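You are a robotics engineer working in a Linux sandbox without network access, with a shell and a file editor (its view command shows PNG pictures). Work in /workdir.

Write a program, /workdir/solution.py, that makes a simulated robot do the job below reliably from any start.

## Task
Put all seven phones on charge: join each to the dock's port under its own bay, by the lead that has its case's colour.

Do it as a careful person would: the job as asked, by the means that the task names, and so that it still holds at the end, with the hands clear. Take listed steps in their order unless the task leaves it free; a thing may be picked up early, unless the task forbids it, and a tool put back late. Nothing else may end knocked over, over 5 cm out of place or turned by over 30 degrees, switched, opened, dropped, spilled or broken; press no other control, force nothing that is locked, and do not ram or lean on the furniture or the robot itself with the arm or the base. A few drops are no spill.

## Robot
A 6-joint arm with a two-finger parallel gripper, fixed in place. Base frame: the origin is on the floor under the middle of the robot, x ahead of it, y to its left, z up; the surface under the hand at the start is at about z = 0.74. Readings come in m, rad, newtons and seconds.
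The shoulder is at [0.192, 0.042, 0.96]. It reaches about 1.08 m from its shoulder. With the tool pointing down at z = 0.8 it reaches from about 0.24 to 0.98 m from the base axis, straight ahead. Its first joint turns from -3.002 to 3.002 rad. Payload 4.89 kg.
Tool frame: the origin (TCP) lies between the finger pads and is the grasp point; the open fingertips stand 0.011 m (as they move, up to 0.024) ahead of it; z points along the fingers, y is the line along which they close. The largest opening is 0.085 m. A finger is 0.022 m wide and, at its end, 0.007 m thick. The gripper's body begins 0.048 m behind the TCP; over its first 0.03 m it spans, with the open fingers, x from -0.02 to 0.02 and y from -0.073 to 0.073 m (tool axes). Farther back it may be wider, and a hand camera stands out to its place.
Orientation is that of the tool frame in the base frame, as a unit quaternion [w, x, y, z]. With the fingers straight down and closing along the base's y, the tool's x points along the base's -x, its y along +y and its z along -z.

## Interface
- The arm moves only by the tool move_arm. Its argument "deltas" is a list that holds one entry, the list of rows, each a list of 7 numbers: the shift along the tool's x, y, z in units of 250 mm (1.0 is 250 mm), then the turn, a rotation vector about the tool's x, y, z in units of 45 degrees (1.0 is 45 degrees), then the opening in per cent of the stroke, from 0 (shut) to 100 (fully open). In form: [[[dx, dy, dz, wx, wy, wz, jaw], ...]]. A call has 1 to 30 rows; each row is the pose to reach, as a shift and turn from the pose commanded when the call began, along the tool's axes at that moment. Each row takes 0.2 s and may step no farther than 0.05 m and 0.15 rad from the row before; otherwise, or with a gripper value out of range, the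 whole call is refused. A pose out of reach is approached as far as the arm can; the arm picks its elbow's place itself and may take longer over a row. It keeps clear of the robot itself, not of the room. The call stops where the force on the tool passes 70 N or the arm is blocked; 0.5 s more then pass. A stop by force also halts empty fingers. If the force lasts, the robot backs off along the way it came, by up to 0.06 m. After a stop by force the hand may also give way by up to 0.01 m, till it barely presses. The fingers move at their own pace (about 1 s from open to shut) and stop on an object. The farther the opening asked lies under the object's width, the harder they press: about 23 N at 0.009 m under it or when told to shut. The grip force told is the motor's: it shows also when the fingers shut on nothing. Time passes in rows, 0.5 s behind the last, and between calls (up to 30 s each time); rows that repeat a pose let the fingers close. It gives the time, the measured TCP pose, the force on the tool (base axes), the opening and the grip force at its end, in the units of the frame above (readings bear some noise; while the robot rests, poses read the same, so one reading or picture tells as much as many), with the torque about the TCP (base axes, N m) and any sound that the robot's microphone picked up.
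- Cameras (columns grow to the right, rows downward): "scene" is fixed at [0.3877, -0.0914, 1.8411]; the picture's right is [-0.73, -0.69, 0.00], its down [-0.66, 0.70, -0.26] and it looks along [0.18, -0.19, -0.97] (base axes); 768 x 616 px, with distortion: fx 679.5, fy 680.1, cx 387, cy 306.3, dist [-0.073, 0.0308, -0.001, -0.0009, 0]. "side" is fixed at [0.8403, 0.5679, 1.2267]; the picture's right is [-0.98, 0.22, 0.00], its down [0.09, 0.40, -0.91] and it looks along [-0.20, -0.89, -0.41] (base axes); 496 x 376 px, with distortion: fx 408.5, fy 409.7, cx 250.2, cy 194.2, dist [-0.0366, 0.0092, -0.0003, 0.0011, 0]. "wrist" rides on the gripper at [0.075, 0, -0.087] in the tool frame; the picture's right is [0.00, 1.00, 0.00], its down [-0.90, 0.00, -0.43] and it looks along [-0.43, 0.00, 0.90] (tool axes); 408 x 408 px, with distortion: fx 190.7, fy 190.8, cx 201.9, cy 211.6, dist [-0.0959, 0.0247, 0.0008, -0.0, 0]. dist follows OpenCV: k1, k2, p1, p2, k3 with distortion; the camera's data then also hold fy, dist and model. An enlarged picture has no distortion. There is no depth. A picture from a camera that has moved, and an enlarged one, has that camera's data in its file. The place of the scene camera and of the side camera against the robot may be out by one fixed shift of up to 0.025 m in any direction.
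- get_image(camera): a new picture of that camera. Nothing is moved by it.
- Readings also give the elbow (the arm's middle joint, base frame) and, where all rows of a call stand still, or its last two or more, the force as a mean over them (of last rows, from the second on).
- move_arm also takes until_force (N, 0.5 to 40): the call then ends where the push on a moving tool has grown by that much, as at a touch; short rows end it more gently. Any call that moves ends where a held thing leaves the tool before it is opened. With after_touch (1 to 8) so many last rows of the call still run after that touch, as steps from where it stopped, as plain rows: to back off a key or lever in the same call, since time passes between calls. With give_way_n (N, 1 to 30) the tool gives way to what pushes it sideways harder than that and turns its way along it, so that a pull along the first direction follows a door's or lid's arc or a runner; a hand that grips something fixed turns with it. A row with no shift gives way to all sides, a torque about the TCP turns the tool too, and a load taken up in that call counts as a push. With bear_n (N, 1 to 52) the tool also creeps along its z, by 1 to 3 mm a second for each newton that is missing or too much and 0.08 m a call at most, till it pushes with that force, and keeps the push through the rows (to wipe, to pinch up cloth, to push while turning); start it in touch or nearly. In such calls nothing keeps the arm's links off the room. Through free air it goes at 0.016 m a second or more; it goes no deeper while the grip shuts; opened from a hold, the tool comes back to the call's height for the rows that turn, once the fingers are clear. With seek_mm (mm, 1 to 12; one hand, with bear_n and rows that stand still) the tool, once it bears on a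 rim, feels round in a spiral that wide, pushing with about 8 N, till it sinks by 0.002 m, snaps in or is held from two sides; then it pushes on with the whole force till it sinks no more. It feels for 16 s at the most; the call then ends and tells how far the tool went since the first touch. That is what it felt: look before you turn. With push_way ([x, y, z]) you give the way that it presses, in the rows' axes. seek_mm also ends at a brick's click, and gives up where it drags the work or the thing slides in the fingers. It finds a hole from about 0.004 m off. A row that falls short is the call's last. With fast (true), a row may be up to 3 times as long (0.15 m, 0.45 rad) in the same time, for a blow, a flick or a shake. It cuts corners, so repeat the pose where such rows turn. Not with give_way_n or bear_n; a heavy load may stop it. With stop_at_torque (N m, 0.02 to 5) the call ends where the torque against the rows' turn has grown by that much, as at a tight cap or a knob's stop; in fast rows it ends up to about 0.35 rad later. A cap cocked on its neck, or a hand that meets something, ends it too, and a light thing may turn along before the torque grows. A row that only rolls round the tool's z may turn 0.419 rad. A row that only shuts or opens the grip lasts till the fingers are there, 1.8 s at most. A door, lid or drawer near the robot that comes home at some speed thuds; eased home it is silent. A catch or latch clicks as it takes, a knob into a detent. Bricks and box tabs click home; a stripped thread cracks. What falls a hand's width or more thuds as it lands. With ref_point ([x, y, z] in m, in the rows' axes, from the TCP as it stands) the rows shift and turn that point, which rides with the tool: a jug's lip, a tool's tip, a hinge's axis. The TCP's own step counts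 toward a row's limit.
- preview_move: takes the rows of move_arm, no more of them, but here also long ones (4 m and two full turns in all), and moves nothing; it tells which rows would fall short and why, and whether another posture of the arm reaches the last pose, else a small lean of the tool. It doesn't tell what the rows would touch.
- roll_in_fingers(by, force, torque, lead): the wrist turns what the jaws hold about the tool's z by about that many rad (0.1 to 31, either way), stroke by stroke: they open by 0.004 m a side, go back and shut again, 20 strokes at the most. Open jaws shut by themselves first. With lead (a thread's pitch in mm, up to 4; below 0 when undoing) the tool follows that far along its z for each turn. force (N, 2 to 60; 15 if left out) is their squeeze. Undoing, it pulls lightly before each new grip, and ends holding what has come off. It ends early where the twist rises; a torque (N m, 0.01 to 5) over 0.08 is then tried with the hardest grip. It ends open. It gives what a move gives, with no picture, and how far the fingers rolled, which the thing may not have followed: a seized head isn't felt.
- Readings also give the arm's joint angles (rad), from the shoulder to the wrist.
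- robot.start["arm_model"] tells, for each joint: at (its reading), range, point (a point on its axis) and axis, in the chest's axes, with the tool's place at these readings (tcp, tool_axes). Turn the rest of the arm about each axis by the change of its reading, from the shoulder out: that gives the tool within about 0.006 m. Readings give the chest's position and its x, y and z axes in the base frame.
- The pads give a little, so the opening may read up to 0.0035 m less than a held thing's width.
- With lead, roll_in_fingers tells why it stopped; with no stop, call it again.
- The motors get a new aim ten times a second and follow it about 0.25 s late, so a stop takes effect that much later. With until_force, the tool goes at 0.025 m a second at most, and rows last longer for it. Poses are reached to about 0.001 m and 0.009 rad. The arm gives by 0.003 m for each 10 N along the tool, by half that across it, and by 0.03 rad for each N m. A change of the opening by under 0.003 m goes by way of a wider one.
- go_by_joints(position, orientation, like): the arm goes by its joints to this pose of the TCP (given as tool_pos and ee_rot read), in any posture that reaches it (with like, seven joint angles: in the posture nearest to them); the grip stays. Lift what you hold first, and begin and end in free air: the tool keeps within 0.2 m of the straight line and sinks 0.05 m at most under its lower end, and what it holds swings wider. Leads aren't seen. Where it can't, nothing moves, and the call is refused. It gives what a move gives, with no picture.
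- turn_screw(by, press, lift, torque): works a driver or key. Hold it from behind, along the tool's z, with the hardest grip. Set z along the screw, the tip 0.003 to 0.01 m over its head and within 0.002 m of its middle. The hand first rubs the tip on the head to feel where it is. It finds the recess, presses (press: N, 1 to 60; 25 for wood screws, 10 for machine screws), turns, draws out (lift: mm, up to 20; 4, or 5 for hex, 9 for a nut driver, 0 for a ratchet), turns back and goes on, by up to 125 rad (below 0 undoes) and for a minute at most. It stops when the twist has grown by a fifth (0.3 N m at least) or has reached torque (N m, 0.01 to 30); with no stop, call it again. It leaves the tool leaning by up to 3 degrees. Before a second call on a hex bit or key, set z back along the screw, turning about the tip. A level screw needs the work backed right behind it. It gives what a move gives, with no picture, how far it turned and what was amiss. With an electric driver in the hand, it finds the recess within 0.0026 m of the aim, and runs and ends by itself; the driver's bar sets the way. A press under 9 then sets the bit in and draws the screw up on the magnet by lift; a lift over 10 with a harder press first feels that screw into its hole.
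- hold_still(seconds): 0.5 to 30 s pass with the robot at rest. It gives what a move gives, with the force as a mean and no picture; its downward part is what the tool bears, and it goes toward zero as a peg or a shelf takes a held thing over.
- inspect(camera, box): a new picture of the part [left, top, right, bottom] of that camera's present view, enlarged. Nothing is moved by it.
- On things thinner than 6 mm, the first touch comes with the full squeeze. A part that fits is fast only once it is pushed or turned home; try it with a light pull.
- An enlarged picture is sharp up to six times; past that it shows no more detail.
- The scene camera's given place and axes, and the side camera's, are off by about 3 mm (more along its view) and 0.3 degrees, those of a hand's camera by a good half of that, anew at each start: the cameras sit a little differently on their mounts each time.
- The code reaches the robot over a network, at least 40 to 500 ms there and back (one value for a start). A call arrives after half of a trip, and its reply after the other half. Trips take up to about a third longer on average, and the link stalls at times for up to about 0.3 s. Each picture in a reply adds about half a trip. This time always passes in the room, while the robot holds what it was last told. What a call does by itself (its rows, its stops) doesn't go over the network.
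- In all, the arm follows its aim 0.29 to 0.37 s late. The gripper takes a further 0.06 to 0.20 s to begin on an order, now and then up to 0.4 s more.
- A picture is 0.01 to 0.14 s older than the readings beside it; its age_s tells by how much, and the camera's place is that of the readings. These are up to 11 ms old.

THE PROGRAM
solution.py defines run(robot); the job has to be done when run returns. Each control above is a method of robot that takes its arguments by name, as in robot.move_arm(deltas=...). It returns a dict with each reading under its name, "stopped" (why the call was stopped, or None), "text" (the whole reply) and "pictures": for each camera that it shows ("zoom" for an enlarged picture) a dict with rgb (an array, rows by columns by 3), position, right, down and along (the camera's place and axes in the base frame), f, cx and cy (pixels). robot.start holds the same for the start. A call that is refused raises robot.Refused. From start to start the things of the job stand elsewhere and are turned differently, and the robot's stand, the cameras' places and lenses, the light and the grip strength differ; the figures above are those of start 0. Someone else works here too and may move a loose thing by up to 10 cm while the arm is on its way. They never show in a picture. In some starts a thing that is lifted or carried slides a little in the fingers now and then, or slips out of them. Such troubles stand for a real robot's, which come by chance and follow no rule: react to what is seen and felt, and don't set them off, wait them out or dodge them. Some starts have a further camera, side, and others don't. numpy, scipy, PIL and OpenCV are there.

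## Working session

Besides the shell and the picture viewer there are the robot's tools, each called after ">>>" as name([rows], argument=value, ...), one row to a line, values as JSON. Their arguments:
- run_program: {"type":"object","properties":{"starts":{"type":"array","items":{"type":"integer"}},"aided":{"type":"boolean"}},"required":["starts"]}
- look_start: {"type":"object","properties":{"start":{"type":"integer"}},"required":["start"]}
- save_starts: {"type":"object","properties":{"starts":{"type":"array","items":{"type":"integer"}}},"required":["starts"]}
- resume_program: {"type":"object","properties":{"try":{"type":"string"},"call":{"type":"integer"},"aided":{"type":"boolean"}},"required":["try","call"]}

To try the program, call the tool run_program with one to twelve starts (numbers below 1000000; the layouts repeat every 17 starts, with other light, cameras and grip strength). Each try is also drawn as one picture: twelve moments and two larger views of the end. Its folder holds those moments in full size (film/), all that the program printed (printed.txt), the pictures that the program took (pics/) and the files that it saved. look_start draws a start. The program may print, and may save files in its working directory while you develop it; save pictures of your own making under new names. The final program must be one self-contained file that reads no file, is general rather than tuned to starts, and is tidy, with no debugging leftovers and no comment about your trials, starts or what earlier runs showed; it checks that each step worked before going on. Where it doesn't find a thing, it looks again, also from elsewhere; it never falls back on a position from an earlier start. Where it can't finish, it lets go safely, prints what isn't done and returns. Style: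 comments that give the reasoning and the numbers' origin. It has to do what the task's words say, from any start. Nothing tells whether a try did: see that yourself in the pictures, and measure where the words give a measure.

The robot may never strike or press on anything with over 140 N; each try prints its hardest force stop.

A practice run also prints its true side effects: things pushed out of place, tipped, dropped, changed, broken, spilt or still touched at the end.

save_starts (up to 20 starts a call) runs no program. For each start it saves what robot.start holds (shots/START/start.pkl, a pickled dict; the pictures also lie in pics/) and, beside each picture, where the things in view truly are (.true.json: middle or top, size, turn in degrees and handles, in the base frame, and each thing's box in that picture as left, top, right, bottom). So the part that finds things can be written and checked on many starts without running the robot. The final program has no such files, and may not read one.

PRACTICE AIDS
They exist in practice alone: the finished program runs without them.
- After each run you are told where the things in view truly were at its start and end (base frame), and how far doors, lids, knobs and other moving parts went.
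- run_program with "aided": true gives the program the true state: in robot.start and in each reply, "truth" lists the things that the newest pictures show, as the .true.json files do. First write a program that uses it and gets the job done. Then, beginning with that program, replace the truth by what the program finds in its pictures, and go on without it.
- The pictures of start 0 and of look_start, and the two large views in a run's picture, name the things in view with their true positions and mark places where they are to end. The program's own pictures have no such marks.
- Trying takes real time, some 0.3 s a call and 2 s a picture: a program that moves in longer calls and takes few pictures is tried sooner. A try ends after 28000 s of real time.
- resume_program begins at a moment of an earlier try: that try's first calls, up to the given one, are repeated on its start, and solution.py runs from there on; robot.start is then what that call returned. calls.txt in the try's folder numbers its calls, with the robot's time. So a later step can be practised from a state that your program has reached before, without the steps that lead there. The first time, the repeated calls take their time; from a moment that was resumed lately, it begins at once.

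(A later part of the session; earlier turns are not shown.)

```bash
cd /workdir && wc -l src/*.py && cat build.sh && cat src/e_job.py
```

```text
  180 src/a_base.py
  208 src/b_arm.py
   90 src/c_dock.py
  332 src/d_leads.py
  683 src/e_job.py
    9 src/y_debug.py
    1 src/z_stress.py
 1503 total
#!/bin/bash
cd /workdir
if [ "$1" = final ]; then cat src/*.py | grep -v '#DBG' > solution.py; else cat src/*.py > solution.py; fi
python3 -m py_compile solution.py && wc -l solution.py


# ---------------------------------------------------------------- the job

FAST, CARRY, FEEL = 0.22, 0.10, 0.025   # m/s; until_force allows no more than the last
TRAVEL = 0.135          # TCP above the table: fingertips 4 cm over the phones and seated leads
GRIP_TILT = np.radians(5)               # keeps the gripper's body off the dock's front
PINCH_OPENING = 0.013   # round a cable, and narrow enough to fit into the bend
SPARE_OPENING = 0.009   # round a plug
MAP_LOW, MAP_HIGH = (-0.42, -0.76), (0.14, 0.52)
SURVEY_X = -0.14        # from above here one picture takes in all from the table's edge to the dock
OTHER_X = (-0.03, -0.30)                # from these the glare and the floor fall elsewhere
HANG_X = -0.047         # a lead laid down from here has its plugs some 7 cm before the dock
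LANE_RIGHT, LANE_LEFT = 0.065, 0.088    # from a lane's middle: what its plugs and the fingers need
PARKING = (-0.66, 0.39)                 # the table runs on past both ends of the dock
HOME = 0.002            # a plug that stands out by more hasn't snapped in
SEEN_WITHIN = 0.0015    # at the end of the arm's reach the camera looks aslant and may be out by this
SNUG = 0.0009           # three times the scatter in seeing that; a plug beyond it is pressed again
PATIENCE = 3600         # seconds after which nothing new is begun; the job takes about 1000


class Job:
    """Works from left to right, one bay at a time.

    A seated lead can't be moved, and its loop would pin down whatever lay under it. So each bay's
    lane is cleared first, its lead is laid out straight in it, and only then plugged in.
    """

    def __init__(self, robot):
        self.arm = Arm(robot)
        self.dock = self.sockets = self.cases = None
        self.edge = MAP_LOW[0]
        self.map = Map(MAP_LOW, MAP_HIGH, 0.001)
        self.leads = {}                             # the loose leads, by bay
        self.seated = [{} for _ in range(BAYS)]     # how far each plug in an opening stands out
        self.snapped = set()                        # (bay, kind) of the plugs heard to snap in
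        self.missed = [[] for _ in range(BAYS)]     # where the fingers have just missed each cable
        self.examined = set()                       # doubtful leads looked into since one was last moved
        self.dodge = [0.0] * BAYS                   # how far each lane lies beside its usual place
        self.veer = [0.0] * BAYS                    # how far beside the hand a kinked lead's plugs land

    # ---- getting about

    def travel(self, pose, opening=None):
        """Go to a pose by way of the travelling height. Returns whether the hand got there."""
        arm = self.arm

        def raised(frame):
            return frame.shifted(max(0.0, self.dock.p[2] + TRAVEL - frame.p[2]) * UP)

        legs = [(leg, FAST) for leg in (raised(arm.aim), raised(pose), pose)]
        stopped = arm.move(*legs, opening=opening)
        if stopped == OUT_OF_REACH and arm.aim.p[2] > self.dock.p[2] + TRAVEL - 0.01:
            # the joints' way may sink 5 cm under its lower end
            stopped = (arm.move((arm.aim.shifted(0.05 * UP), FAST)) not in (None, OUT_OF_REACH)
                       or arm.go_by_joints(raised(pose).shifted(0.05 * UP)) or arm.move((pose, FAST)))
        return not stopped

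    def go_look(self, place, yaw, tilt, points=None, opening=None):
        """A picture from a place and toward a heading, of these points; all in the dock's frame."""
        pose = self.arm.viewpoint(self.dock.out(place), self.dock.yaw + yaw, tilt)
        if pose is None:
            return None
        # a picture from a few centimetres short of the place serves as well
        if not self.travel(pose, opening) and np.hypot(*(self.arm.pose.p - pose.p)[:2]) > 0.05:
            return None
        return self.arm.look(None if points is None else self.dock.out(points))

    def descend(self, pose, opening):
        """Feel down to a pose, from above all that stands here. Returns whether nothing was in the way."""
        if not self.travel(Frame([*pose.p[:2], self.dock.p[2] + TRAVEL - 0.035], pose.R), opening):
            return False
        self.arm.move((pose.shifted(0.010 * UP), FEEL), (pose.shifted(-0.002 * UP), 0.008), until_force=3)
        note('  down', pose.R.T @ (self.arm.pose.p - pose.p) * 1000)  #DBG
        return self.arm.pose.p[2] < pose.p[2] + 0.002       # a cable under a finger is 3.6 mm

    def let_go(self, opening):
        """Open just enough, and rise clear of what was held."""
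        self.arm.move(opening=opening, rest=3)
        self.arm.move((self.arm.aim.shifted(0.02 * UP - 0.003 * self.dock.R[:, 0]), 0.04))

    def hand_fits(self, tips, yaw, opening):
        """Whether the hand, with its tips on the table here, stays off the dock and the seated plugs.

        The fingers' linkage widens upward: by 13 mm a side at the ports' height, 31 mm at the sockets'.
        """
        parts = [(grid([0.0], span(-DOCK_HALF, DOCK_HALF, 0.005), 0), 0.036),
                 (grid(span(0, DOCK_DEPTH, 0.005), [-DOCK_HALF - 0.02, DOCK_HALF + 0.02], 0), 0.036)]
        for bay, plugs in enumerate(self.seated):
            parts += [(grid(span(-0.035, 0, 0.005), [self.mouth(bay, kind)[1]], 0),
                       kind.width / 2 + (0.013 if kind is WIDE else 0.031)) for kind in plugs]
        hand = Frame.level([*tips[:2], 0], yaw)
        return not any((abs(hand.into(points)[..., :2]) < [0.02, opening / 2 + side]).all(-1).any()
                       for points, side in parts)

    # ---- the dock

    def dock_guesses(self):
        """Where the fixed cameras put the dock (the arm may hide it), then places around the hand."""
        start = self.arm.robot.start
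        for camera in ("scene", "side"):
            if camera in start["pictures"]:
                yield find_dock(View(start["pictures"][camera]))[1]
        bearing = np.arctan2(start["tool_pos"][1], start["tool_pos"][0])
        for by in (0, -0.6, 0.6, -1.2, 1.2):
            yield Frame.level(0.65 * heading(bearing + by) + TABLE_GUESS * UP, bearing + by)

    def locate_dock(self):
        """Find the dock with the wrist camera, the second time from right in front of it."""
        for guess in self.dock_guesses():
            self.dock = guess
            for again in (False, True):
                view = self.go_look([-0.10, 0, 0.38], 0, 0)
                if view is None:
                    break
                score, self.dock = find_dock(view, self.dock if again else None, CLEAR_ROWS + 10)
                note('dock', round(score, 2), self.dock.p * 1000, round(np.degrees(self.dock.yaw), 1))  #DBG
                if score < 0.5:     # the dock scores 0.6 to 0.8, other things under 0.45
                    break
            else:
                self.cases = case_colours(view, self.dock)
                return True
        return False

    def touch_table(self):
        """Measure the table's height with the fingertips, on a bare spot."""
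        arm, table = self.arm, self.map
        room = ndimage.distance_transform_edt(table.label == TABLE) * table.step
        x, y = table.points[..., 0], table.points[..., 1]
        room[(x < -0.2) | (x > -0.06)] = 0
        best = (np.minimum(room, 0.035) - 0.01 * abs(y)).argmax()
        spot = self.dock.out(table.points.reshape(-1, 3)[best] * [1, 1, 0])
        pose = Frame(spot + tip_height(GRIP_TILT) * UP, hand_axes(self.dock.yaw, GRIP_TILT))
        touched = (self.travel(pose.shifted(0.03 * UP), WIDE.width)
                   and arm.move((pose.shifted(-0.02 * UP), 0.008), until_force=3))
        if touched:
            self.dock.p[2] = arm.pose.p[2] - tip_height(GRIP_TILT)
        note('table', self.dock.p[2] * 1000, room.ravel()[best], 'edge', self.edge)  #DBG
        return bool(touched)

    def measure_dock(self, aside):
        """Find ports and sockets to a few tenths of a millimetre, in five close views of the front."""
        views = []
        for y, yaw, tilt in [(-0.235, 0.5, 0.55), (-0.15, -0.5, 0.35), (-0.015, 0.0, 0.8),
                             (0.12, 0.55, 0.35), (0.205, -0.5, 0.55)]:
            sight = hand_axes(yaw + aside, tilt + 0.42)[:, 2]     # the camera looks 0.42 rad past the fingers
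            corners = [[0, y + a, b] for a in (-0.085, 0.085) for b in (0.01, 0.07)]
            views.append(self.go_look([0, y, 0.04] - 0.22 * sight, yaw + aside, tilt, corners, FULL_OPENING))
        fit = fit_dock([view for view in views if view], self.dock)
        if fit:
            self.dock, self.arm.mount, self.sockets = fit
        note('dock', self.dock.p * 1000, np.degrees(self.dock.yaw))  #DBG
        return bool(fit)

    def learn_dock(self):
        for aside in (0.0, 0.2, -0.2):
            if self.locate_dock():
                self.photograph(-0.15, 0.15)
                self.edge = self.map.front_edge()
                if self.touch_table() and self.measure_dock(aside):
                    return True
        return False

    def mouth(self, bay, kind):
        return bay_middle(bay) + PORT_AT if kind is WIDE else self.sockets[bay]

    def check(self, bay):
        """See from straight above which plugs sit in this bay's openings, and how deep."""
        middle = bay_middle(bay) + [-0.025, PORT_AT[1] / 2, 0]
        corners = middle + grid([-0.05, 0.03], [-0.045, 0.045], 0.05)
        view = self.go_look(middle + 0.24 * UP, 0, GRIP_TILT, corners)
        for kind in (WIDE, SMALL) if view else ():
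            mouth = self.mouth(bay, kind)
            top = Map(mouth - [0.07, 0.03, 0], mouth + [0, 0.03, 0], 0.0003, mouth[2] + kind.height / 2)
            top.add(view, self.dock, self.cases, self.edge)
            out = stands_out(top, bay, kind, mouth)
            if out is None or out > HOME + SEEN_WITHIN:
                self.snapped.discard((bay, kind))
            if out is None:
                self.seated[bay].pop(kind, None)
            else:
                self.seated[bay][kind] = out
                self.leads.pop(bay, None)

    def home(self, bay, kinds=(WIDE, SMALL)):
        """Whether these plugs are seen to be in; one that was heard to snap gets the benefit of the doubt."""
        return all(self.seated[bay].get(kind, np.inf) < HOME + SEEN_WITHIN * ((bay, kind) in self.snapped)
                   for kind in kinds)

    # ---- knowing where the leads are

    def photograph(self, low, high, x=SURVEY_X):
        """Renew the map between these values of y, in strips of at most 0.32 m; other views add to it."""
        borders = np.linspace(low, high, int(np.ceil((high - low) / 0.32)) + 1)
        strips = list(zip(borders[:-1], borders[1:]))
        if self.dock.into(self.arm.aim.p)[1] > (low + high) / 2:
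            strips.reverse()
        for y in np.mean(strips, axis=1):
            band = np.array([y - 0.161, y + 0.161])
            view = self.go_look([x, y, 0.38], 0, -0.12, grid([x - 0.2, x + 0.17], band, 0))
            if view:
                if x == SURVEY_X:
                    self.map.forget(band)
                self.map.add(view, self.dock, self.cases, self.edge, band)

    def survey(self, *ranges, x=SURVEY_X):
        """Look at these ranges of y, or at the whole table, and trace the leads there anew."""
        ranges = [np.clip([low - 0.05, high + 0.05], MAP_LOW[1], MAP_HIGH[1])
                  for low, high in ranges or [(MAP_LOW[1], MAP_HIGH[1])]]
        if np.ptp(ranges) <= 0.32 * len(ranges):
            ranges = [(np.min(ranges), np.max(ranges))]
        for low, high in ranges:
            self.photograph(low, high, x)
        for bay in range(BAYS):
            lead = self.leads.pop(bay, None)
            if self.seated[bay]:
                continue
            if not lead or any(lead.sides[1] > low - 0.1 and lead.sides[0] < high + 0.1
                               for low, high in ranges):
                lead = find_lead(self.map, bay, self.edge)
            if lead:
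                self.leads[bay] = lead
        keep(self.map, [l.end(k) for l in self.leads.values() for k in (WIDE, SMALL)], [l.path for l in self.leads.values()])  #DBG

    def close_up(self, place, yaw, tilt):
        """A fine map of what is round a place, seen from above it with the hand turned to yaw."""
        place = np.array([*place[:2], 0.0])
        view = self.go_look(place + 0.2 * UP, yaw, tilt, place + grid([-0.06, 0.06], [-0.06, 0.06], 0))
        near = Map(place - 0.08, place + 0.08, 0.0004)
        if view:
            near.add(view, self.dock, self.cases, self.edge)
        return near

    def lane(self, bay):
        """y of the middle of a lead that lies ready for this bay.

        Seating the wide plug shoves the small one some 2 cm to the left; from here it then lies
        midway between its own wide plug and that of the bay before.
        """
        return bay_middle(bay)[1] + PORT_AT[1] - 0.010 + self.dodge[bay]

    def in_lane(self, y, lead):
        """The other loose leads that would lie under this one or its fingers, were it laid out at y."""
        return [other for other in self.leads.values() if other is not lead
                and ((other.path[:, 1] > y - LANE_RIGHT) & (other.path[:, 1] < y + LANE_LEFT)
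                     & (other.path[:, 0] > -0.27)).any()]

    def on_top(self, lead):
        return [other for other in self.leads.values()
                if other is not lead and lead.under(other) > other.under(lead)]

    def ready(self, lead, relaid):
        """Whether it lies so that short, straight moves seat it and its loop stays in its lane.

        A kink stays however often the lead is laid anew, so the limits widen each time.
        """
        wide, small, y = lead.end(WIDE).frame, lead.end(SMALL).frame, self.lane(lead.bay)
        slack = 0.015 * relaid
        return (lead.whole and y - 0.055 - slack < lead.sides[0] and lead.sides[1] < y + 0.05 + slack / 2
                and small.p[1] > y + 0.02 - slack / 3 and small.p[1] - wide.p[1] > 0.035
                and all(-0.12 - slack < plug.p[0] < -0.07 + slack and abs(plug.yaw) < 0.45 + 25 * slack
                        for plug in (wide, small)))

    # ---- moving a whole lead

    def grips(self, lead):
        """Grips that take this cable alone, the nearest to its middle first: (index, the hand's half turn)."""
        table, middle, costs = self.map, min(lead.middle, len(lead.path) - 11), {}
        shown = (table.label >= 0) & (abs(table.points[..., :2] - lead.path[middle]).max(-1) < 0.13)
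        shown &= table.points[..., 0] > self.edge + 0.002
        things, own = table.points[shown], table.label[shown] == lead.bay
< truncated lines 285-418 >
...        self.lower()
        self.let_go(PINCH_OPENING)
        if stopped:
            return self.survey()
        self.survey((y - 0.05, y + 0.05), lead.sides)
        laid = self.leads.get(lead.bay)
        if laid and laid.whole and abs(i - lead.middle) < 8:
            wide, small = laid.path[[0, -1], 1] - y
            if wide < small and 0.012 < abs(wide + small) / 2 < 0.05:     # a sound lead lands within 8 mm
                self.veer[lead.bay] = np.clip(self.veer[lead.bay] + (wide + small) / 2, -0.03, 0.03)
        if lead.bay in self.leads:  #DBG
            l = self.leads[lead.bay]  #DBG
            note('  laid', *[(np.r_[(l.end(k).frame.p[:2] - [0, y]) * 1000, np.degrees(l.end(k).frame.yaw)]).round() for k in (WIDE, SMALL)], len(l.path), ((np.array(l.sides) - y) * 1000).round(), 'v%d' % (1000 * self.veer[l.bay]))  #DBG

    def lower(self):
        """Bring what is held down to the free table, so that it needn't be dropped."""
        arm = self.arm
        place = self.dock.into(arm.aim.p)
        place = self.dock.out([np.clip(place[0] - place[2], self.edge + 0.03, -0.09), place[1], 0.045])
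        arm.move((Frame(place, arm.aim.R), FEEL), until_force=5)

    def lay_out(self, bay, afresh):
        """Get this bay's lead lying ready in a clear lane. Returns the lead, or None."""
        moved = [0] * BAYS
        while sum(moved) < 14 and moved[bay] < 6 and self.in_time():
            for x in (SURVEY_X, *OTHER_X):
                if bay not in self.leads:
                    self.survey(x=x)
            lead = self.leads.get(bay)
            if lead is None:
                break
            needed = self.in_lane(self.lane(bay), lead)
            if not needed and self.ready(lead, moved[bay]) and (moved[bay] or not afresh):
                # a wavy lead reaches out of its lane; a finger and half a plug take 28 mm
                needed = [other for other in self.leads.values()
                          if other is not lead and cdist(lead.path[:25], other.path).min() < 0.028]
                if not needed:
                    return lead
            needed = needed or [lead]
            for one in needed:
                needed += [other for other in self.on_top(one) if other not in needed]
            one = min(needed, key=lambda one: 2 * len(self.on_top(one)) + moved[one.bay] + 0.5 * (one is lead))
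            if (not one.whole or one.standing()) and one.bay not in self.examined:
                self.examine(one)
            else:
                moved[one.bay] += 1
                self.relay(one, bay)
        return None

    # ---- one plug

    def room_at(self, near, plug, along, width, apart_from=None):
        """Whether fingers that are open round this width can come down so far along the plug's axis."""
        side = width / 2 + span(0.002, 0.013, 0.001)
        landing = plug.frame.out(grid(along + span(-0.012, 0.012, 0.001), np.r_[side, -side], 0))
        labels = near.at(near.label, landing, order=0, outside=plug.bay)
        crowd = ((labels >= 0) & (labels != apart_from)).mean()
        if apart_from is None: note('  room', round(along * 1000), round(crowd, 3))  #DBG
        # a cable across a finger's place fills 7 % of it
        return crowd < 0.03 and self.hand_fits(plug.frame.out([along, 0, 0]), plug.frame.yaw,
                                               width + SPARE_OPENING)

    def fetch(self, near, plug):
        """Slide a hemmed-in plug to where it has most room, held by either end or just behind it.

        Returns that place, or None if the fingers can't get at it anywhere.
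        """
        arm, kind = self.arm, plug.kind
        behind = -kind.length / 2 - PAD_HALF
        holds = ([(along, kind.width) for along in (0.0, -0.011, 0.005, -0.016, 0.010, 0.015)]
                 + [(behind - by, 2 * CABLE_RADIUS) for by in (0.002, 0.006, 0.010, 0.014)])
        along, width = next((hold for hold in holds if self.room_at(near, plug, *hold)), (None, None))
        if along is None:
            return None
        # the wide plug before its port; the small one midway between two ports, ahead of their cables' bends
        place = self.mouth(plug.bay, WIDE) + ([-0.07, 0, 0] if kind is WIDE else [-0.04, BAY_PITCH / 2, 0])
        goal = Plug(plug.bay, kind, place, 0.0, 0.0)
        grip = Frame([along, 0, tip_height(0) - kind.height / 2], hand_axes(0))
        if self.descend(self.dock * plug.frame * grip, width + SPARE_OPENING):
            arm.move(opening=0, rest=3)
            note('  fetch', arm.gap)  #DBG
            arm.move((arm.aim.shifted(0.003 * UP), 0.01))
            arm.move(((self.dock * goal.frame * grip).shifted(0.001 * UP), FEEL), until_force=4)
        self.let_go(width + SPARE_OPENING)
        return goal

    def get_at_plug(self, guess):
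        """The plug near this place, lying flat and with room for the fingers; else None."""
        bay, kind = guess.bay, guess.kind
        for may_fetch in (True, True, False):
            near = self.close_up(guess.frame.p, np.clip(guess.frame.yaw, -0.5, 0.5), GRIP_TILT)
            plug = find_plug(near, bay, kind, guess.frame.p, 0.045)
            if plug is None:
                return None
            other = find_plug(near, bay, SMALL if kind is WIDE else WIDE, plug.frame.p, 0.006)
            note('  plug', round(plug.score, 2), [other and round(other.score, 2)], plug.frame.p[:2] * 1000, round(np.degrees(plug.frame.yaw)))  #DBG
            if plug.score < max(0.6, other.score - 0.03 if other else 0) or abs(plug.frame.yaw) > 2.0:
                return None
            if self.room_at(near, plug, kind.grip, kind.width, apart_from=bay):
                # Its own cable may hang over it; the fingers then land clear of that and push it aside.
                for landing in sorted(span(-0.032, 0.044, 0.004), key=abs):
                    if self.room_at(near, plug, kind.grip + landing, kind.width):
                        plug.landing = landing
                        # a flat plug scores 0.8 to 0.9, one on its edge under 0.65
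                        return plug if plug.score > 0.72 else None
            guess = may_fetch and self.fetch(near, plug)
            if not guess:
                return None

    def grasp(self, bay, kind, frame, landing=0.0):
        """Take the plug whose body is at this frame. Returns that frame in the tool's, or None."""
        arm, plug = self.arm, self.dock * frame
        seat = self.dock * self.plug_at(bay, kind, kind.metal + 0.005)
        for tilt in GRIP_TILT + np.radians([0, 5, 10, 15]):      # leaning outward adds reach
            tips = np.array([kind.grip - FINGER_TIP * np.sin(tilt), 0, tip_height(tilt) - kind.height / 2])
            grip = Frame(tips, hand_axes(0, tilt))
            if all(arm.reaches(pose) for pose in (plug * grip, seat * grip, (seat * grip).shifted(0.08 * UP))):
                break
        if not self.descend((plug * grip).shifted(landing * plug.R[:, 0]), kind.width + SPARE_OPENING):
            return None
        if abs(landing) > 0.001:
            arm.move((arm.aim.shifted(0.002 * UP), 0.01))
            arm.move(((plug * grip).shifted(0.001 * UP), 0.01), until_force=3)
            note('  slid', round(landing * 1000), plug.into(arm.pose.p) * 1000 - grip.p * 1000)  #DBG
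            self.look_in_hand()  #DBG
        arm.move(opening=0, rest=4)
        note('  grip', arm.gap, round(np.degrees(tilt)))  #DBG
        if abs(arm.gap - kind.width) > 0.0015:
            return None
        # the fingers centre and align the plug between them
        return Frame(arm.pose.into(plug.p) * [1, 0, 1], grip.R.T)

    def plug_at(self, bay, kind, depth):
        """A plug's frame when its tip is this deep in its opening."""
        return Frame.level(self.mouth(bay, kind) + [depth - kind.tip, 0, 0], 0)

    def hand_at(self, bay, kind, held, depth):
        return self.dock * self.plug_at(bay, kind, depth) * held.inverse()

    def bring(self, bay, kind, held):
        """Carry the held plug to just before its opening. Returns whether it is still held there."""
        arm, ahead = self.arm, self.hand_at(bay, kind, held, -0.02)
        way = (ahead.p - arm.aim.p) * [1, 1, 0]
        # up first, so that the cable lifts off instead of sweeping the other plug round
        stopped = arm.move((arm.aim.shifted(0.01 * UP), 0.03), (ahead.shifted(0.004 * UP - 0.6 * way), 0.06),
                           (ahead, 0.05), (self.hand_at(bay, kind, held, -0.008), 0.01))
        return not stopped and arm.gap > kind.width - 0.003

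    def push(self, bay, kind, held):
        """Push the held plug home, feeling for the opening if it meets the rim. Returns whether it went in."""
        arm, inward, mouth = self.arm, self.dock.R[:, 0], self.hand_at(bay, kind, held, 0).p
        # a plug snaps home at 10 N; the aim lies 5 mm beyond, as the arm gives 3 mm for each 10 N
        arm.move((self.hand_at(bay, kind, held, kind.metal + 0.005), 0.005), until_force=14)
        note('  push', self.dock.R.T @ (arm.pose.p - mouth) * 1000, self.dock.R.T @ arm.force, arm.heard, arm.gap)  #DBG
        if "snap" not in arm.heard and (bay, kind) not in self.snapped and arm.gap > kind.width - 0.003:
            self.look_in_hand()  #DBG
            arm.move(rest=3, bear_n=16, seek_mm=4, push_way=(arm.aim.R.T @ inward).tolist())
            note('  push', self.dock.R.T @ (arm.pose.p - mouth) * 1000, self.dock.R.T @ arm.force, arm.heard, arm.gap)  #DBG
        if "snap" in arm.heard:
            self.snapped.add((bay, kind))
        return "snap" in arm.heard or (arm.pose.p - mouth) @ inward > kind.metal - 0.001

    def look_in_hand(self):  #DBG
        return self.arm.look(self.arm.pose.out(grid([-0.036, 0.022], [-0.02, 0.02], 0.02)))  #DBG

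    def put_back(self, kind, held, place):
        """Draw the held plug straight back from the dock and set it down at this place."""
        arm = self.arm
        lying = self.dock * Frame.level([place[0], place[1], kind.height / 2], 0) * held.inverse()
        back = np.clip((arm.aim.p - lying.p) @ self.dock.R[:, 0], 0, 0.025)
        arm.move((arm.aim.shifted(-back * self.dock.R[:, 0]), 0.01))
        arm.move((lying.shifted(0.012 * UP), FEEL), (lying, 0.008), until_force=5)

    def grasp_seated(self, bay, kind):
        return self.grasp(bay, kind, self.plug_at(bay, kind, kind.metal - self.seated[bay][kind]))

    def plug_in(self, guess):
        """Seat the plug that lies about here. Returns whether it is seen to be home."""
        bay, kind = guess.bay, guess.kind
        for _ in range(3):
            note('PLUG', bay, kind.name, guess.frame.p[:2] * 1000)  #DBG
            if kind in self.seated[bay]:
                # a plug that slid back in the fingers is only part way in, and needs a fresh grip
                held = self.grasp_seated(bay, kind)
                if held:
                    self.push(bay, kind, held)
            else:
                guess = plug = self.get_at_plug(guess)
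                if plug is None:
                    break
                held = self.grasp(bay, kind, plug.frame, plug.landing)
                went_in = held and self.bring(bay, kind, held) and self.push(bay, kind, held)
                if held and not went_in and self.arm.gap > 0.002:
                    self.put_back(kind, held, plug.frame.p)
            self.let_go(kind.width + SPARE_OPENING)
            self.check(bay)
            if self.seated[bay].get(kind, np.inf) < SNUG:
                break
        return self.home(bay, [kind])

    def unplug(self, bay):
        """Undo a half-done bay; the small plug goes first, as it stands in the hand's way to the wide one."""
        for kind, aside in ((SMALL, 0.03), (WIDE, -0.03)):
            if kind in self.seated[bay] and (kind is SMALL or SMALL not in self.seated[bay]):
                note('UNPLUG', bay, kind.name)  #DBG
                held = self.grasp_seated(bay, kind)
                if held:
                    self.snapped.discard((bay, kind))
                    self.put_back(kind, held, [-0.085, self.lane(bay) + aside])
                self.let_go(kind.width + SPARE_OPENING)
                self.check(bay)

    # ---- all of it

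    def in_time(self):
        if STATE['calls'] > 760: return False  #DBG
        return self.arm.reply["clock"] - self.arm.robot.start["clock"] < PATIENCE

    def charge(self, bay):
        """Connect one phone, starting over from a freshly laid lead if a step goes wrong."""
        # a seated lead in the next bay hangs over the lane's right side
        squeezed = 0.018 if any(self.seated[bay + 1:bay + 2]) else 0
        # a wavy lead falls the same way each time, so each new attempt is from another place
        for attempt, dodge in enumerate((0, 0, -0.015, 0.015, -0.03)):
            if self.home(bay) or not self.in_time():
                return
            self.dodge[bay] = squeezed + dodge
            self.dodge[bay] += STATE.get('dodge', [0] * 7)[bay] * (not attempt)  #DBG
            self.unplug(bay)
            if self.seated[bay]:
                continue
            if attempt:
                self.survey()
            lead = self.lay_out(bay, afresh=attempt > 0)
            if lead is None:
                return
            wide, small = lead.end(WIDE), lead.end(SMALL)
            # the cable hands about a third of the wide plug's way on to the small one
            small.frame.p += [-0.35 * wide.frame.p[0], 0.018, 0]
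            if self.plug_in(wide):
                self.plug_in(small)

    def run(self):
        """Returns what isn't done."""
        if not self.learn_dock():
            return ["the dock wasn't found, so no phone is connected"]
        for _ in range(3):
            self.survey()
            for bay in range(BAYS):
                self.charge(bay)
                if bay == STATE.get('upto'): return ['dbg']  #DBG
            # later work may have pulled an earlier plug
            note('FINAL')  #DBG
            for bay in reversed(range(BAYS)):
                self.check(bay)
            if all(self.home(bay) for bay in range(BAYS)) or not self.in_time():
                break
        return [f"phone {bay + 1} from the left isn't connected" for bay in range(BAYS) if not self.home(bay)]

    def withdraw(self):
        arm = self.arm
        if arm.opening == 0:
            self.lower()
            self.let_go(arm.gap + SPARE_OPENING)
        clear = arm.aim.shifted(max(0.0, TABLE_GUESS + 0.25 - arm.aim.p[2]) * UP)
        arm.move((arm.nearest(clear) or clear, CARRY))


def run(robot):
    job = Job(robot)
    import time; t0 = time.time()  #DBG
    stress(job)  #DBG
    try:
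        undone = job.run()
    except robot.Refused as refusal:
        undone = [f"the robot refused a move ({refusal}), and the job is unfinished"]
    job.withdraw()
    print("Not done: " + "; ".join(undone) if undone else "All seven phones are connected.")
    print(round(time.time() - t0), round(time.process_time()), STATE)  #DBG
```

```bash
cd /workdir && cat src/a_base.py src/b_arm.py
```

```text
"""Put seven phones on charge: each lead's wide plug into the dock, its small plug into the phone.

The wrist camera finds the dock, its openings and the cases' colours, and maps the leads on the
table. Then, bay by bay, the leads that are in the way are moved aside, the right one is lifted by
its bend and laid down straight before the bay, and its two plugs are pushed in until they snap.
A picture shows whether each step worked. Lengths are in metres, angles in radians.
"""
import cv2
import numpy as np
from scipy import ndimage
from scipy.optimize import least_squares, minimize
from scipy.spatial.distance import cdist
from scipy.spatial.transform import Rotation

UP = np.array([0.0, 0.0, 1.0])
np.set_printoptions(precision=2, suppress=True, linewidth=200)  #DBG
STATE = {'calls': 0}  #DBG
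def note(*a):  #DBG
    with open('log.txt', 'a') as f: print('[%d]' % STATE['calls'], *a, file=f)  #DBG
TABLE_GUESS = 0.74      # given with the task; a touch measures it

# The dock, measured in enlarged pictures. Its frame has the origin on the table under the
# middle of the front face, x into the dock and y to the left of someone who faces it.
BAYS = 7
BAY_PITCH = 0.088
DOCK_HALF, DOCK_DEPTH, DOCK_HEIGHT = 0.312, 0.24, 0.067     # height with the phones
PHONE_HALF, PHONE_LENGTH, PHONE_RIM = 0.0395, 0.160, 0.006
PORT_AT = np.array([0.0, -0.030, 0.025])        # from the middle of its bay
SOCKET_AT = np.array([-0.002, 0.0, 0.060])


def bay_middle(bay):
    return np.array([0.0, ((BAYS - 1) / 2 - bay) * BAY_PITCH, 0.0])


def heading(yaw):
    return np.array([np.cos(yaw), np.sin(yaw), 0.0])


def wrap(angle):
    return (angle + np.pi) % (2 * np.pi) - np.pi


def turn(vector):
    return Rotation.from_rotvec(vector).as_matrix()


def turn_between(a, b):
    """Rotation vector that takes the axes a to the axes b, in the frame they are given in."""
    return Rotation.from_matrix(b @ a.T).as_rotvec()


class Frame:
    """A place and three axes (the columns of R)."""

    def __init__(self, p, R):
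        self.p, self.R = np.array(p, float), np.array(R, float)

    @classmethod
    def level(cls, p, yaw):
        return cls(p, turn(yaw * UP))

    @property
    def yaw(self):
        return np.arctan2(self.R[1, 0], self.R[0, 0])

    def out(self, points):
        return np.asarray(points, float) @ self.R.T + self.p

    def into(self, points):
        return (np.asarray(points, float) - self.p) @ self.R

    def __mul__(self, other):
        return Frame(self.out(other.p), self.R @ other.R)

    def inverse(self):
        return Frame(-self.p @ self.R, self.R.T)

    def shifted(self, by):
        return Frame(self.p + by, self.R)


class View:
    """A picture with its camera. mount: shift and turn of the camera from its given place."""

    def __init__(self, picture, mount=np.zeros(6)):
        self.rgb = np.asarray(picture["rgb"], np.float32)
        axes = np.array([picture[k] for k in ("right", "down", "along")], float).T
        self.given = Frame(picture["position"], Rotation.from_matrix(axes).as_matrix())
        self.f = np.array([picture["f"], picture.get("fy", picture["f"])], float)
        self.centre = np.array([picture["cx"], picture["cy"]], float)
        self.dist = picture.get("dist")
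        self.remount(mount)

    def remount(self, mount):
        self.camera = self.given * Frame(mount[:3], turn(mount[3:]))

    def project(self, points):
        q = self.camera.into(points)
        depth = np.maximum(q[..., 2], 1e-6)
        x, y = np.clip(q[..., 0] / depth, -3, 3), np.clip(q[..., 1] / depth, -3, 3)
        if self.dist is not None:
            k1, k2, p1, p2, k3 = self.dist
            r2 = x * x + y * y
            s = 1 + r2 * (k1 + r2 * (k2 + r2 * k3))
            x, y = (x * s + 2 * p1 * x * y + p2 * (r2 + 2 * x * x),
                    y * s + 2 * p2 * x * y + p1 * (r2 + 2 * y * y))
        return np.stack([x, y], -1) * self.f + self.centre

    def sample(self, points, image=None):
        """Colours at a grid of points in the room, and which of the points are in view."""
        uv = self.project(points).astype(np.float32)
        rows, cols = self.rgb.shape[:2]
        seen = (uv >= 0).all(-1) & (uv[..., 0] <= cols - 1) & (uv[..., 1] <= rows - 1)
        return cv2.remap(self.rgb if image is None else image, uv[..., 0], uv[..., 1],
                         cv2.INTER_LINEAR, borderMode=cv2.BORDER_REPLICATE), seen


def span(low, high, step):
    return np.arange(low, high + step / 2, step)


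def grid(xs, ys, z):
    """Points of a level grid; x runs along the rows' index and y along the columns'."""
    x, y = np.meshgrid(xs, ys, indexing="ij")
    return np.stack([x, y, np.full_like(x, z)], -1)


def blur(image, sigma):
    return cv2.GaussianBlur(image, (0, 0), sigma)


# ---------------------------------------------------------------- finding the dock

def dock_pattern(step):
    """The dock from above: bright rims round dark screens, a dark back, the table around."""
    xs, ys = span(-0.03, DOCK_DEPTH + 0.03, step), span(-DOCK_HALF - 0.03, DOCK_HALF + 0.03, step)
    x, y = np.meshgrid(span(xs[0], xs[-1], step / 3), span(ys[0], ys[-1], step / 3), indexing="ij")
    pattern = np.where((x > -0.01) & (x < DOCK_DEPTH) & (abs(y) < DOCK_HALF), 0.2, 0.6)
    across = abs((y + BAY_PITCH / 2) % BAY_PITCH - BAY_PITCH / 2)
    inset = np.minimum(PHONE_HALF - across, PHONE_LENGTH / 2 - abs(x - SOCKET_AT[0] - PHONE_LENGTH / 2))
    inset[abs(y) > BAYS * BAY_PITCH / 2] = -1
    pattern[inset > 0] = 1.0
    pattern[inset > PHONE_RIM] = 0.0
    return blur(pattern.astype(np.float32), 3)[::3, ::3].copy(), np.array([xs[0], ys[0], 0.0])


def find_dock(view, around=None, hidden_below=None):
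    """Best match of the dock's top in a picture: (correlation, the dock's frame).

    The picture is laid out on the plane of the phones' tops for each turn of the dock.
    """
    value = np.log(view.rgb.max(-1) + 8)
    value = np.clip(value - np.median(value), -1.2, 0.5)
    if hidden_below is not None:
        value[hidden_below:] = -0.6

    def search(step, middle, reach, yaws):
        pattern, corner = dock_pattern(step)
        xs = span(corner[0] - reach, DOCK_DEPTH + 0.03 + reach, step)
        ys = span(corner[1] - reach, -corner[1] + reach, step)
        points = grid(xs, ys, DOCK_HEIGHT)
        best = (-1.0, Frame.level(middle, yaws[0]))
        for yaw in yaws:
            frame = Frame.level(middle, yaw)
            top, seen = view.sample(frame.out(points), value)
            top[~seen] = -0.3
            match = cv2.matchTemplate(blur(top, 0.8), pattern, cv2.TM_CCOEFF_NORMED)
            # the ports face the robot, with room for the leads between its stand and them
            match[middle @ heading(yaw) + xs[:len(match)] - corner[0] < 0.42] = -1
            i, j = np.unravel_index(match.argmax(), match.shape)
            if match[i, j] > best[0]:
                best = (float(match[i, j]), Frame.level(frame.out(np.array([xs[i], ys[j], 0.0]) - corner), yaw))
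        return best

    if around is None:
        rough = search(0.008, TABLE_GUESS * UP, 1.0, np.radians(np.arange(-180, 180, 4)))[1]
    else:
        rough = search(0.006, around.p, 0.2, around.yaw + np.radians(span(-21, 21, 3)))[1]
    return search(0.003, rough.p, 0.03, rough.yaw + np.radians(span(-4, 4, 0.5)))


# ---------------------------------------------------------------- the arm

FINGER_TIP = 0.024      # the nearly shut fingers end this far ahead of the TCP
PAD_HALF = 0.011
FULL_OPENING = 0.085
ROW_TIME = 0.2
CLEAR_ROWS = 235        # the gripper hides the wrist picture below this row
FINGERS_DOWN = np.diag([-1.0, 1.0, -1.0])
OUT_OF_REACH = "out of reach"


def hand_axes(yaw, tilt=0.0, roll=0.0):
    """Fingers down with their front edge toward yaw; tilt swings their tips ahead, roll to the left."""
    return turn(yaw * UP) @ turn([roll, -tilt, 0]) @ FINGERS_DOWN


def hand_angles(R):
    """The reverse of hand_axes."""
    z, w = Rotation.from_matrix(R @ FINGERS_DOWN).as_quat()[2:]
    yaw = wrap(2 * np.arctan2(z, w))
    swing = Rotation.from_matrix(turn(-yaw * UP) @ R @ FINGERS_DOWN).as_rotvec()
    return np.array([yaw, -swing[1], swing[0]])


def tip_height(tilt):
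    """Height of the TCP when the fingertips touch the table."""
    return FINGER_TIP * np.cos(tilt) + PAD_HALF * np.sin(tilt)


def wrist_turn(place, yaw):
    """About how far from its middle the last joint stands; the arm's plane passes 0.13 m off its axis."""
    return wrap(yaw - np.arctan2(place[1], place[0]) + 0.25)


class Arm:
    """Moves to poses in the base frame, which move_arm wants as steps from its last aim."""

    def __init__(self, robot):
        self.robot, self.reply = robot, robot.start
        self.aim = self.pose
        self.doubt = 0.0005 ** 2        # variance of our idea of the aim
        self.opening = FULL_OPENING
        self.heard = ""
        self.mount = np.zeros(6)
        self.lens = View(robot.start["pictures"]["wrist"])
        self.camera_on_hand = self.pose.inverse() * self.lens.given
        self.model = {k: np.array(v, float) for k, v in robot.start["arm_model"].items()}
        self.chest = Frame(robot.start["chest position"], np.array(robot.start["chest axes"]).T)

    @property
    def pose(self):
        w, x, y, z = self.reply["ee_rot"]
        return Frame(self.reply["tool_pos"], Rotation.from_quat([x, y, z, w]).as_matrix())

    @property
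    def force(self):
        return np.array(self.reply.get("mean force", self.reply["ft_force"]), float)

    @property
    def gap(self):
        return self.reply["finger_gap"]

    def _forward(self, angles):
        m, frame = self.model, self.chest
        for point, axis, change in zip(m["point"], m["axis"], angles - m["at"]):
            R = turn(axis * change)
            frame = frame * Frame(point - R @ point, R)
        return frame * Frame(m["tcp"], m["tool_axes"].T)

    def reaches(self, pose):
        """Whether the present posture gets there with some room left in every joint."""
        low, high = self.model["range"].T.copy()
        free = high > low
        low, high = low[free] + 0.06, high[free] - 0.06
        low[2] += 0.25      # a nearly straight elbow places the hand badly
        angles = np.array(self.reply["joint angles"], float)
        guess = angles[free]
        guess[0] += wrap(np.arctan2(pose.p[1], pose.p[0]) - np.arctan2(self.aim.p[1], self.aim.p[0]))
        guess[-1] = wrap(guess[0] - hand_angles(pose.R)[0])

        def miss(q):
            angles[free] = q
            got = self._forward(angles)
            return np.r_[got.p - pose.p, 0.3 * turn_between(got.R, pose.R)]

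        fit = least_squares(miss, np.clip(guess, low + 0.01, high - 0.01), bounds=(low, high),
                            xtol=1e-4, ftol=1e-4, max_nfev=25)
        if np.linalg.norm(fit.fun) > 0.001:
            return False
        # The model lacks the robot's body, which is in the way close by and once the first joint
        # has swung some 1.9 rad; there the robot itself is asked.
        if abs(fit.x[0]) < 1.75 and np.hypot(*pose.p[:2]) > 0.38:
            return True
        level = hand_angles(self.aim.R)[0] - hand_angles(pose.R)[0]
        STATE['calls'] += 1  #DBG
        rows = self._rows([Frame(pose.p, turn(level * UP) @ pose.R)])
        return "body" not in self.robot.preview_move(deltas=rows)["text"]

    @staticmethod
    def _angles(pose):
        """The hand's angles, with the yaw unwrapped so that no turn leads through the last joint's stop."""
        angles = hand_angles(pose.R)
        angles[0] = np.arctan2(pose.p[1], pose.p[0]) - 0.25 + wrist_turn(pose.p, angles[0])
        return angles

    def _path(self, start, goal, speed):
        first, last = self._angles(start), self._angles(goal)
        # a row may turn 0.15 rad
        count = int(np.ceil(max(np.linalg.norm(goal.p - start.p) / (speed * ROW_TIME),
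                                np.linalg.norm(last - first) / 0.125, 1e-3)))
        return [Frame(start.p + s * (goal.p - start.p), hand_axes(*(first + s * (last - first))))
                for s in np.arange(1, count) / count] + [goal]

    def move(self, *legs, opening=None, rest=0, **options):
        """Run along legs of (pose, speed in m/s). Returns why it was stopped, or None."""
        if opening is not None:
            self.opening = opening
        path = []
        for goal, speed in legs:
            path += self._path(path[-1] if path else self.aim, goal, speed)
        path += [path[-1] if path else self.aim] * (rest if path else max(rest, 1))
        self.heard = ""
        while path:
            # 30 rows to a call, and under half a turn, where a rotation vector would flip
            count = 1
            while count < min(30, len(path)) and np.linalg.norm(turn_between(self.aim.R, path[count].R)) < 2.8:
                count += 1
            part, path = path[:count], path[count:]
            stopped = self._send(part, options)
            if stopped:
                return stopped
        return None

    def _rows(self, path):
        rows = [[*(self.aim.into(f.p) / 0.25), *(self.aim.R.T @ turn_between(self.aim.R, f.R) / (np.pi / 4)),
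                 100 * self.opening / FULL_OPENING] for f in path]
        return [np.round(rows, 6).tolist()]

    def _send(self, path, options):
        start = self.aim
        self.reply = self.robot.move_arm(deltas=self._rows(path), **options)
        self.heard += str(self.reply.get("heard", ""))
        stopped, pose = self.reply["stopped"], self.pose
        if not stopped and OUT_OF_REACH in self.reply["text"]:
            stopped = OUT_OF_REACH
        STATE['calls'] += 1  #DBG
        if (stopped and 'as was asked' not in stopped) or self.heard not in ('', 'snap'): note('    >', stopped, '|', self.heard, '|', self.force, [l for l in self.reply['text'].split('\n') if OUT_OF_REACH in l])  #DBG
        points = np.array([start.p] + [f.p for f in path])
        steps = np.linalg.norm(np.diff(points, axis=0), axis=1)
        if stopped and "row's line" in stopped:
            # the aim stays on the path, as far along as the hand got
            shares = np.linspace(0, 1, 41)[:, None, None]
            line = points[:-1] + shares * np.diff(points, axis=0)
            k, row = np.unravel_index(np.linalg.norm(line - pose.p, axis=-1).argmin(), line.shape[:2])
            self.aim = Frame(line[k, row], min(path, key=lambda f: np.linalg.norm(turn_between(f.R, pose.R))).R)
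            self.doubt += 0.0005 ** 2
        elif stopped or "bear_n" in options or np.linalg.norm(pose.p - path[-1].p) > 0.015:
            self.aim, self.doubt = pose, 0.001 ** 2
        else:
            self.aim = path[-1]
            self.doubt += (0.001 * steps.sum()) ** 2
            if np.linalg.norm(self.force) < 2 and steps.sum() > 0.003:
                # The free hand scatters round the true aim: 0.4 mm after slow rows, 1.3 mm after
                # quick ones. Averaging these misses keeps our idea of the aim from drifting.
                scatter = 0.0004 if steps[steps > 0][-1] < 0.0025 else 0.0013
                gain = self.doubt / (self.doubt + scatter ** 2)
                self.doubt *= 1 - gain
                self.aim = Frame(self.aim.p + gain * (pose.p - self.aim.p),
                                 turn(0.05 * turn_between(self.aim.R, pose.R)) @ self.aim.R)
        return stopped

    def go_by_joints(self, pose):
        """For where a straight line leaves the arm's reach. Returns why it failed, or None."""
        x, y, z, w = Rotation.from_matrix(pose.R).as_quat()
        STATE['calls'] += 1; note('    > by joints')  #DBG
        try:
            self.reply = self.robot.go_by_joints(position=pose.p.tolist(), orientation=[w, x, y, z],
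                                                 like=list(self.reply["joint angles"]))
        except self.robot.Refused:
            return OUT_OF_REACH
        self.aim, self.doubt = self.pose, 0.001 ** 2
        return self.reply["stopped"]

    def look(self, points=None):
        """A wrist picture, enlarged to just take in these points if there are any."""
        STATE['calls'] += 1  #DBG
        if points is None:
            return View(self.robot.get_image(camera="wrist")["pictures"]["wrist"], self.mount)
        self.lens.camera = self.pose * self.camera_on_hand
        uv = self.lens.project(points).reshape(-1, 2)
        size = self.lens.rgb.shape[1]
        half = np.clip(np.ptp(uv, axis=0).max() / 2, size / 12, size / 2)       # sharp up to six times
        middle = np.clip((uv.min(0) + uv.max(0)) / 2, half, size - half)
        box = [int(round(v)) for v in np.r_[middle - half, middle + half]]
        return View(self.robot.inspect(camera="wrist", box=box)["pictures"]["zoom"], self.mount)

    def nearest(self, pose):
        """This pose, moved toward the middle of the arm's room as far as it takes to reach it; or None."""
        middle = 0.6 * heading(np.clip(np.arctan2(pose.p[1], pose.p[0]), -1.3, 1.3))
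        way = heading(np.arctan2(middle[1] - pose.p[1], middle[0] - pose.p[0]))
        return next(filter(self.reaches, (pose.shifted(by * way) for by in span(0, 0.3, 0.015))), None)

    def viewpoint(self, place, yaw, tilt):
        """The pose that puts the camera at this place, or as near to it as the arm reaches."""
        R = hand_axes(yaw, tilt)
        return self.nearest(Frame(place - R @ self.camera_on_hand.p, R))
```

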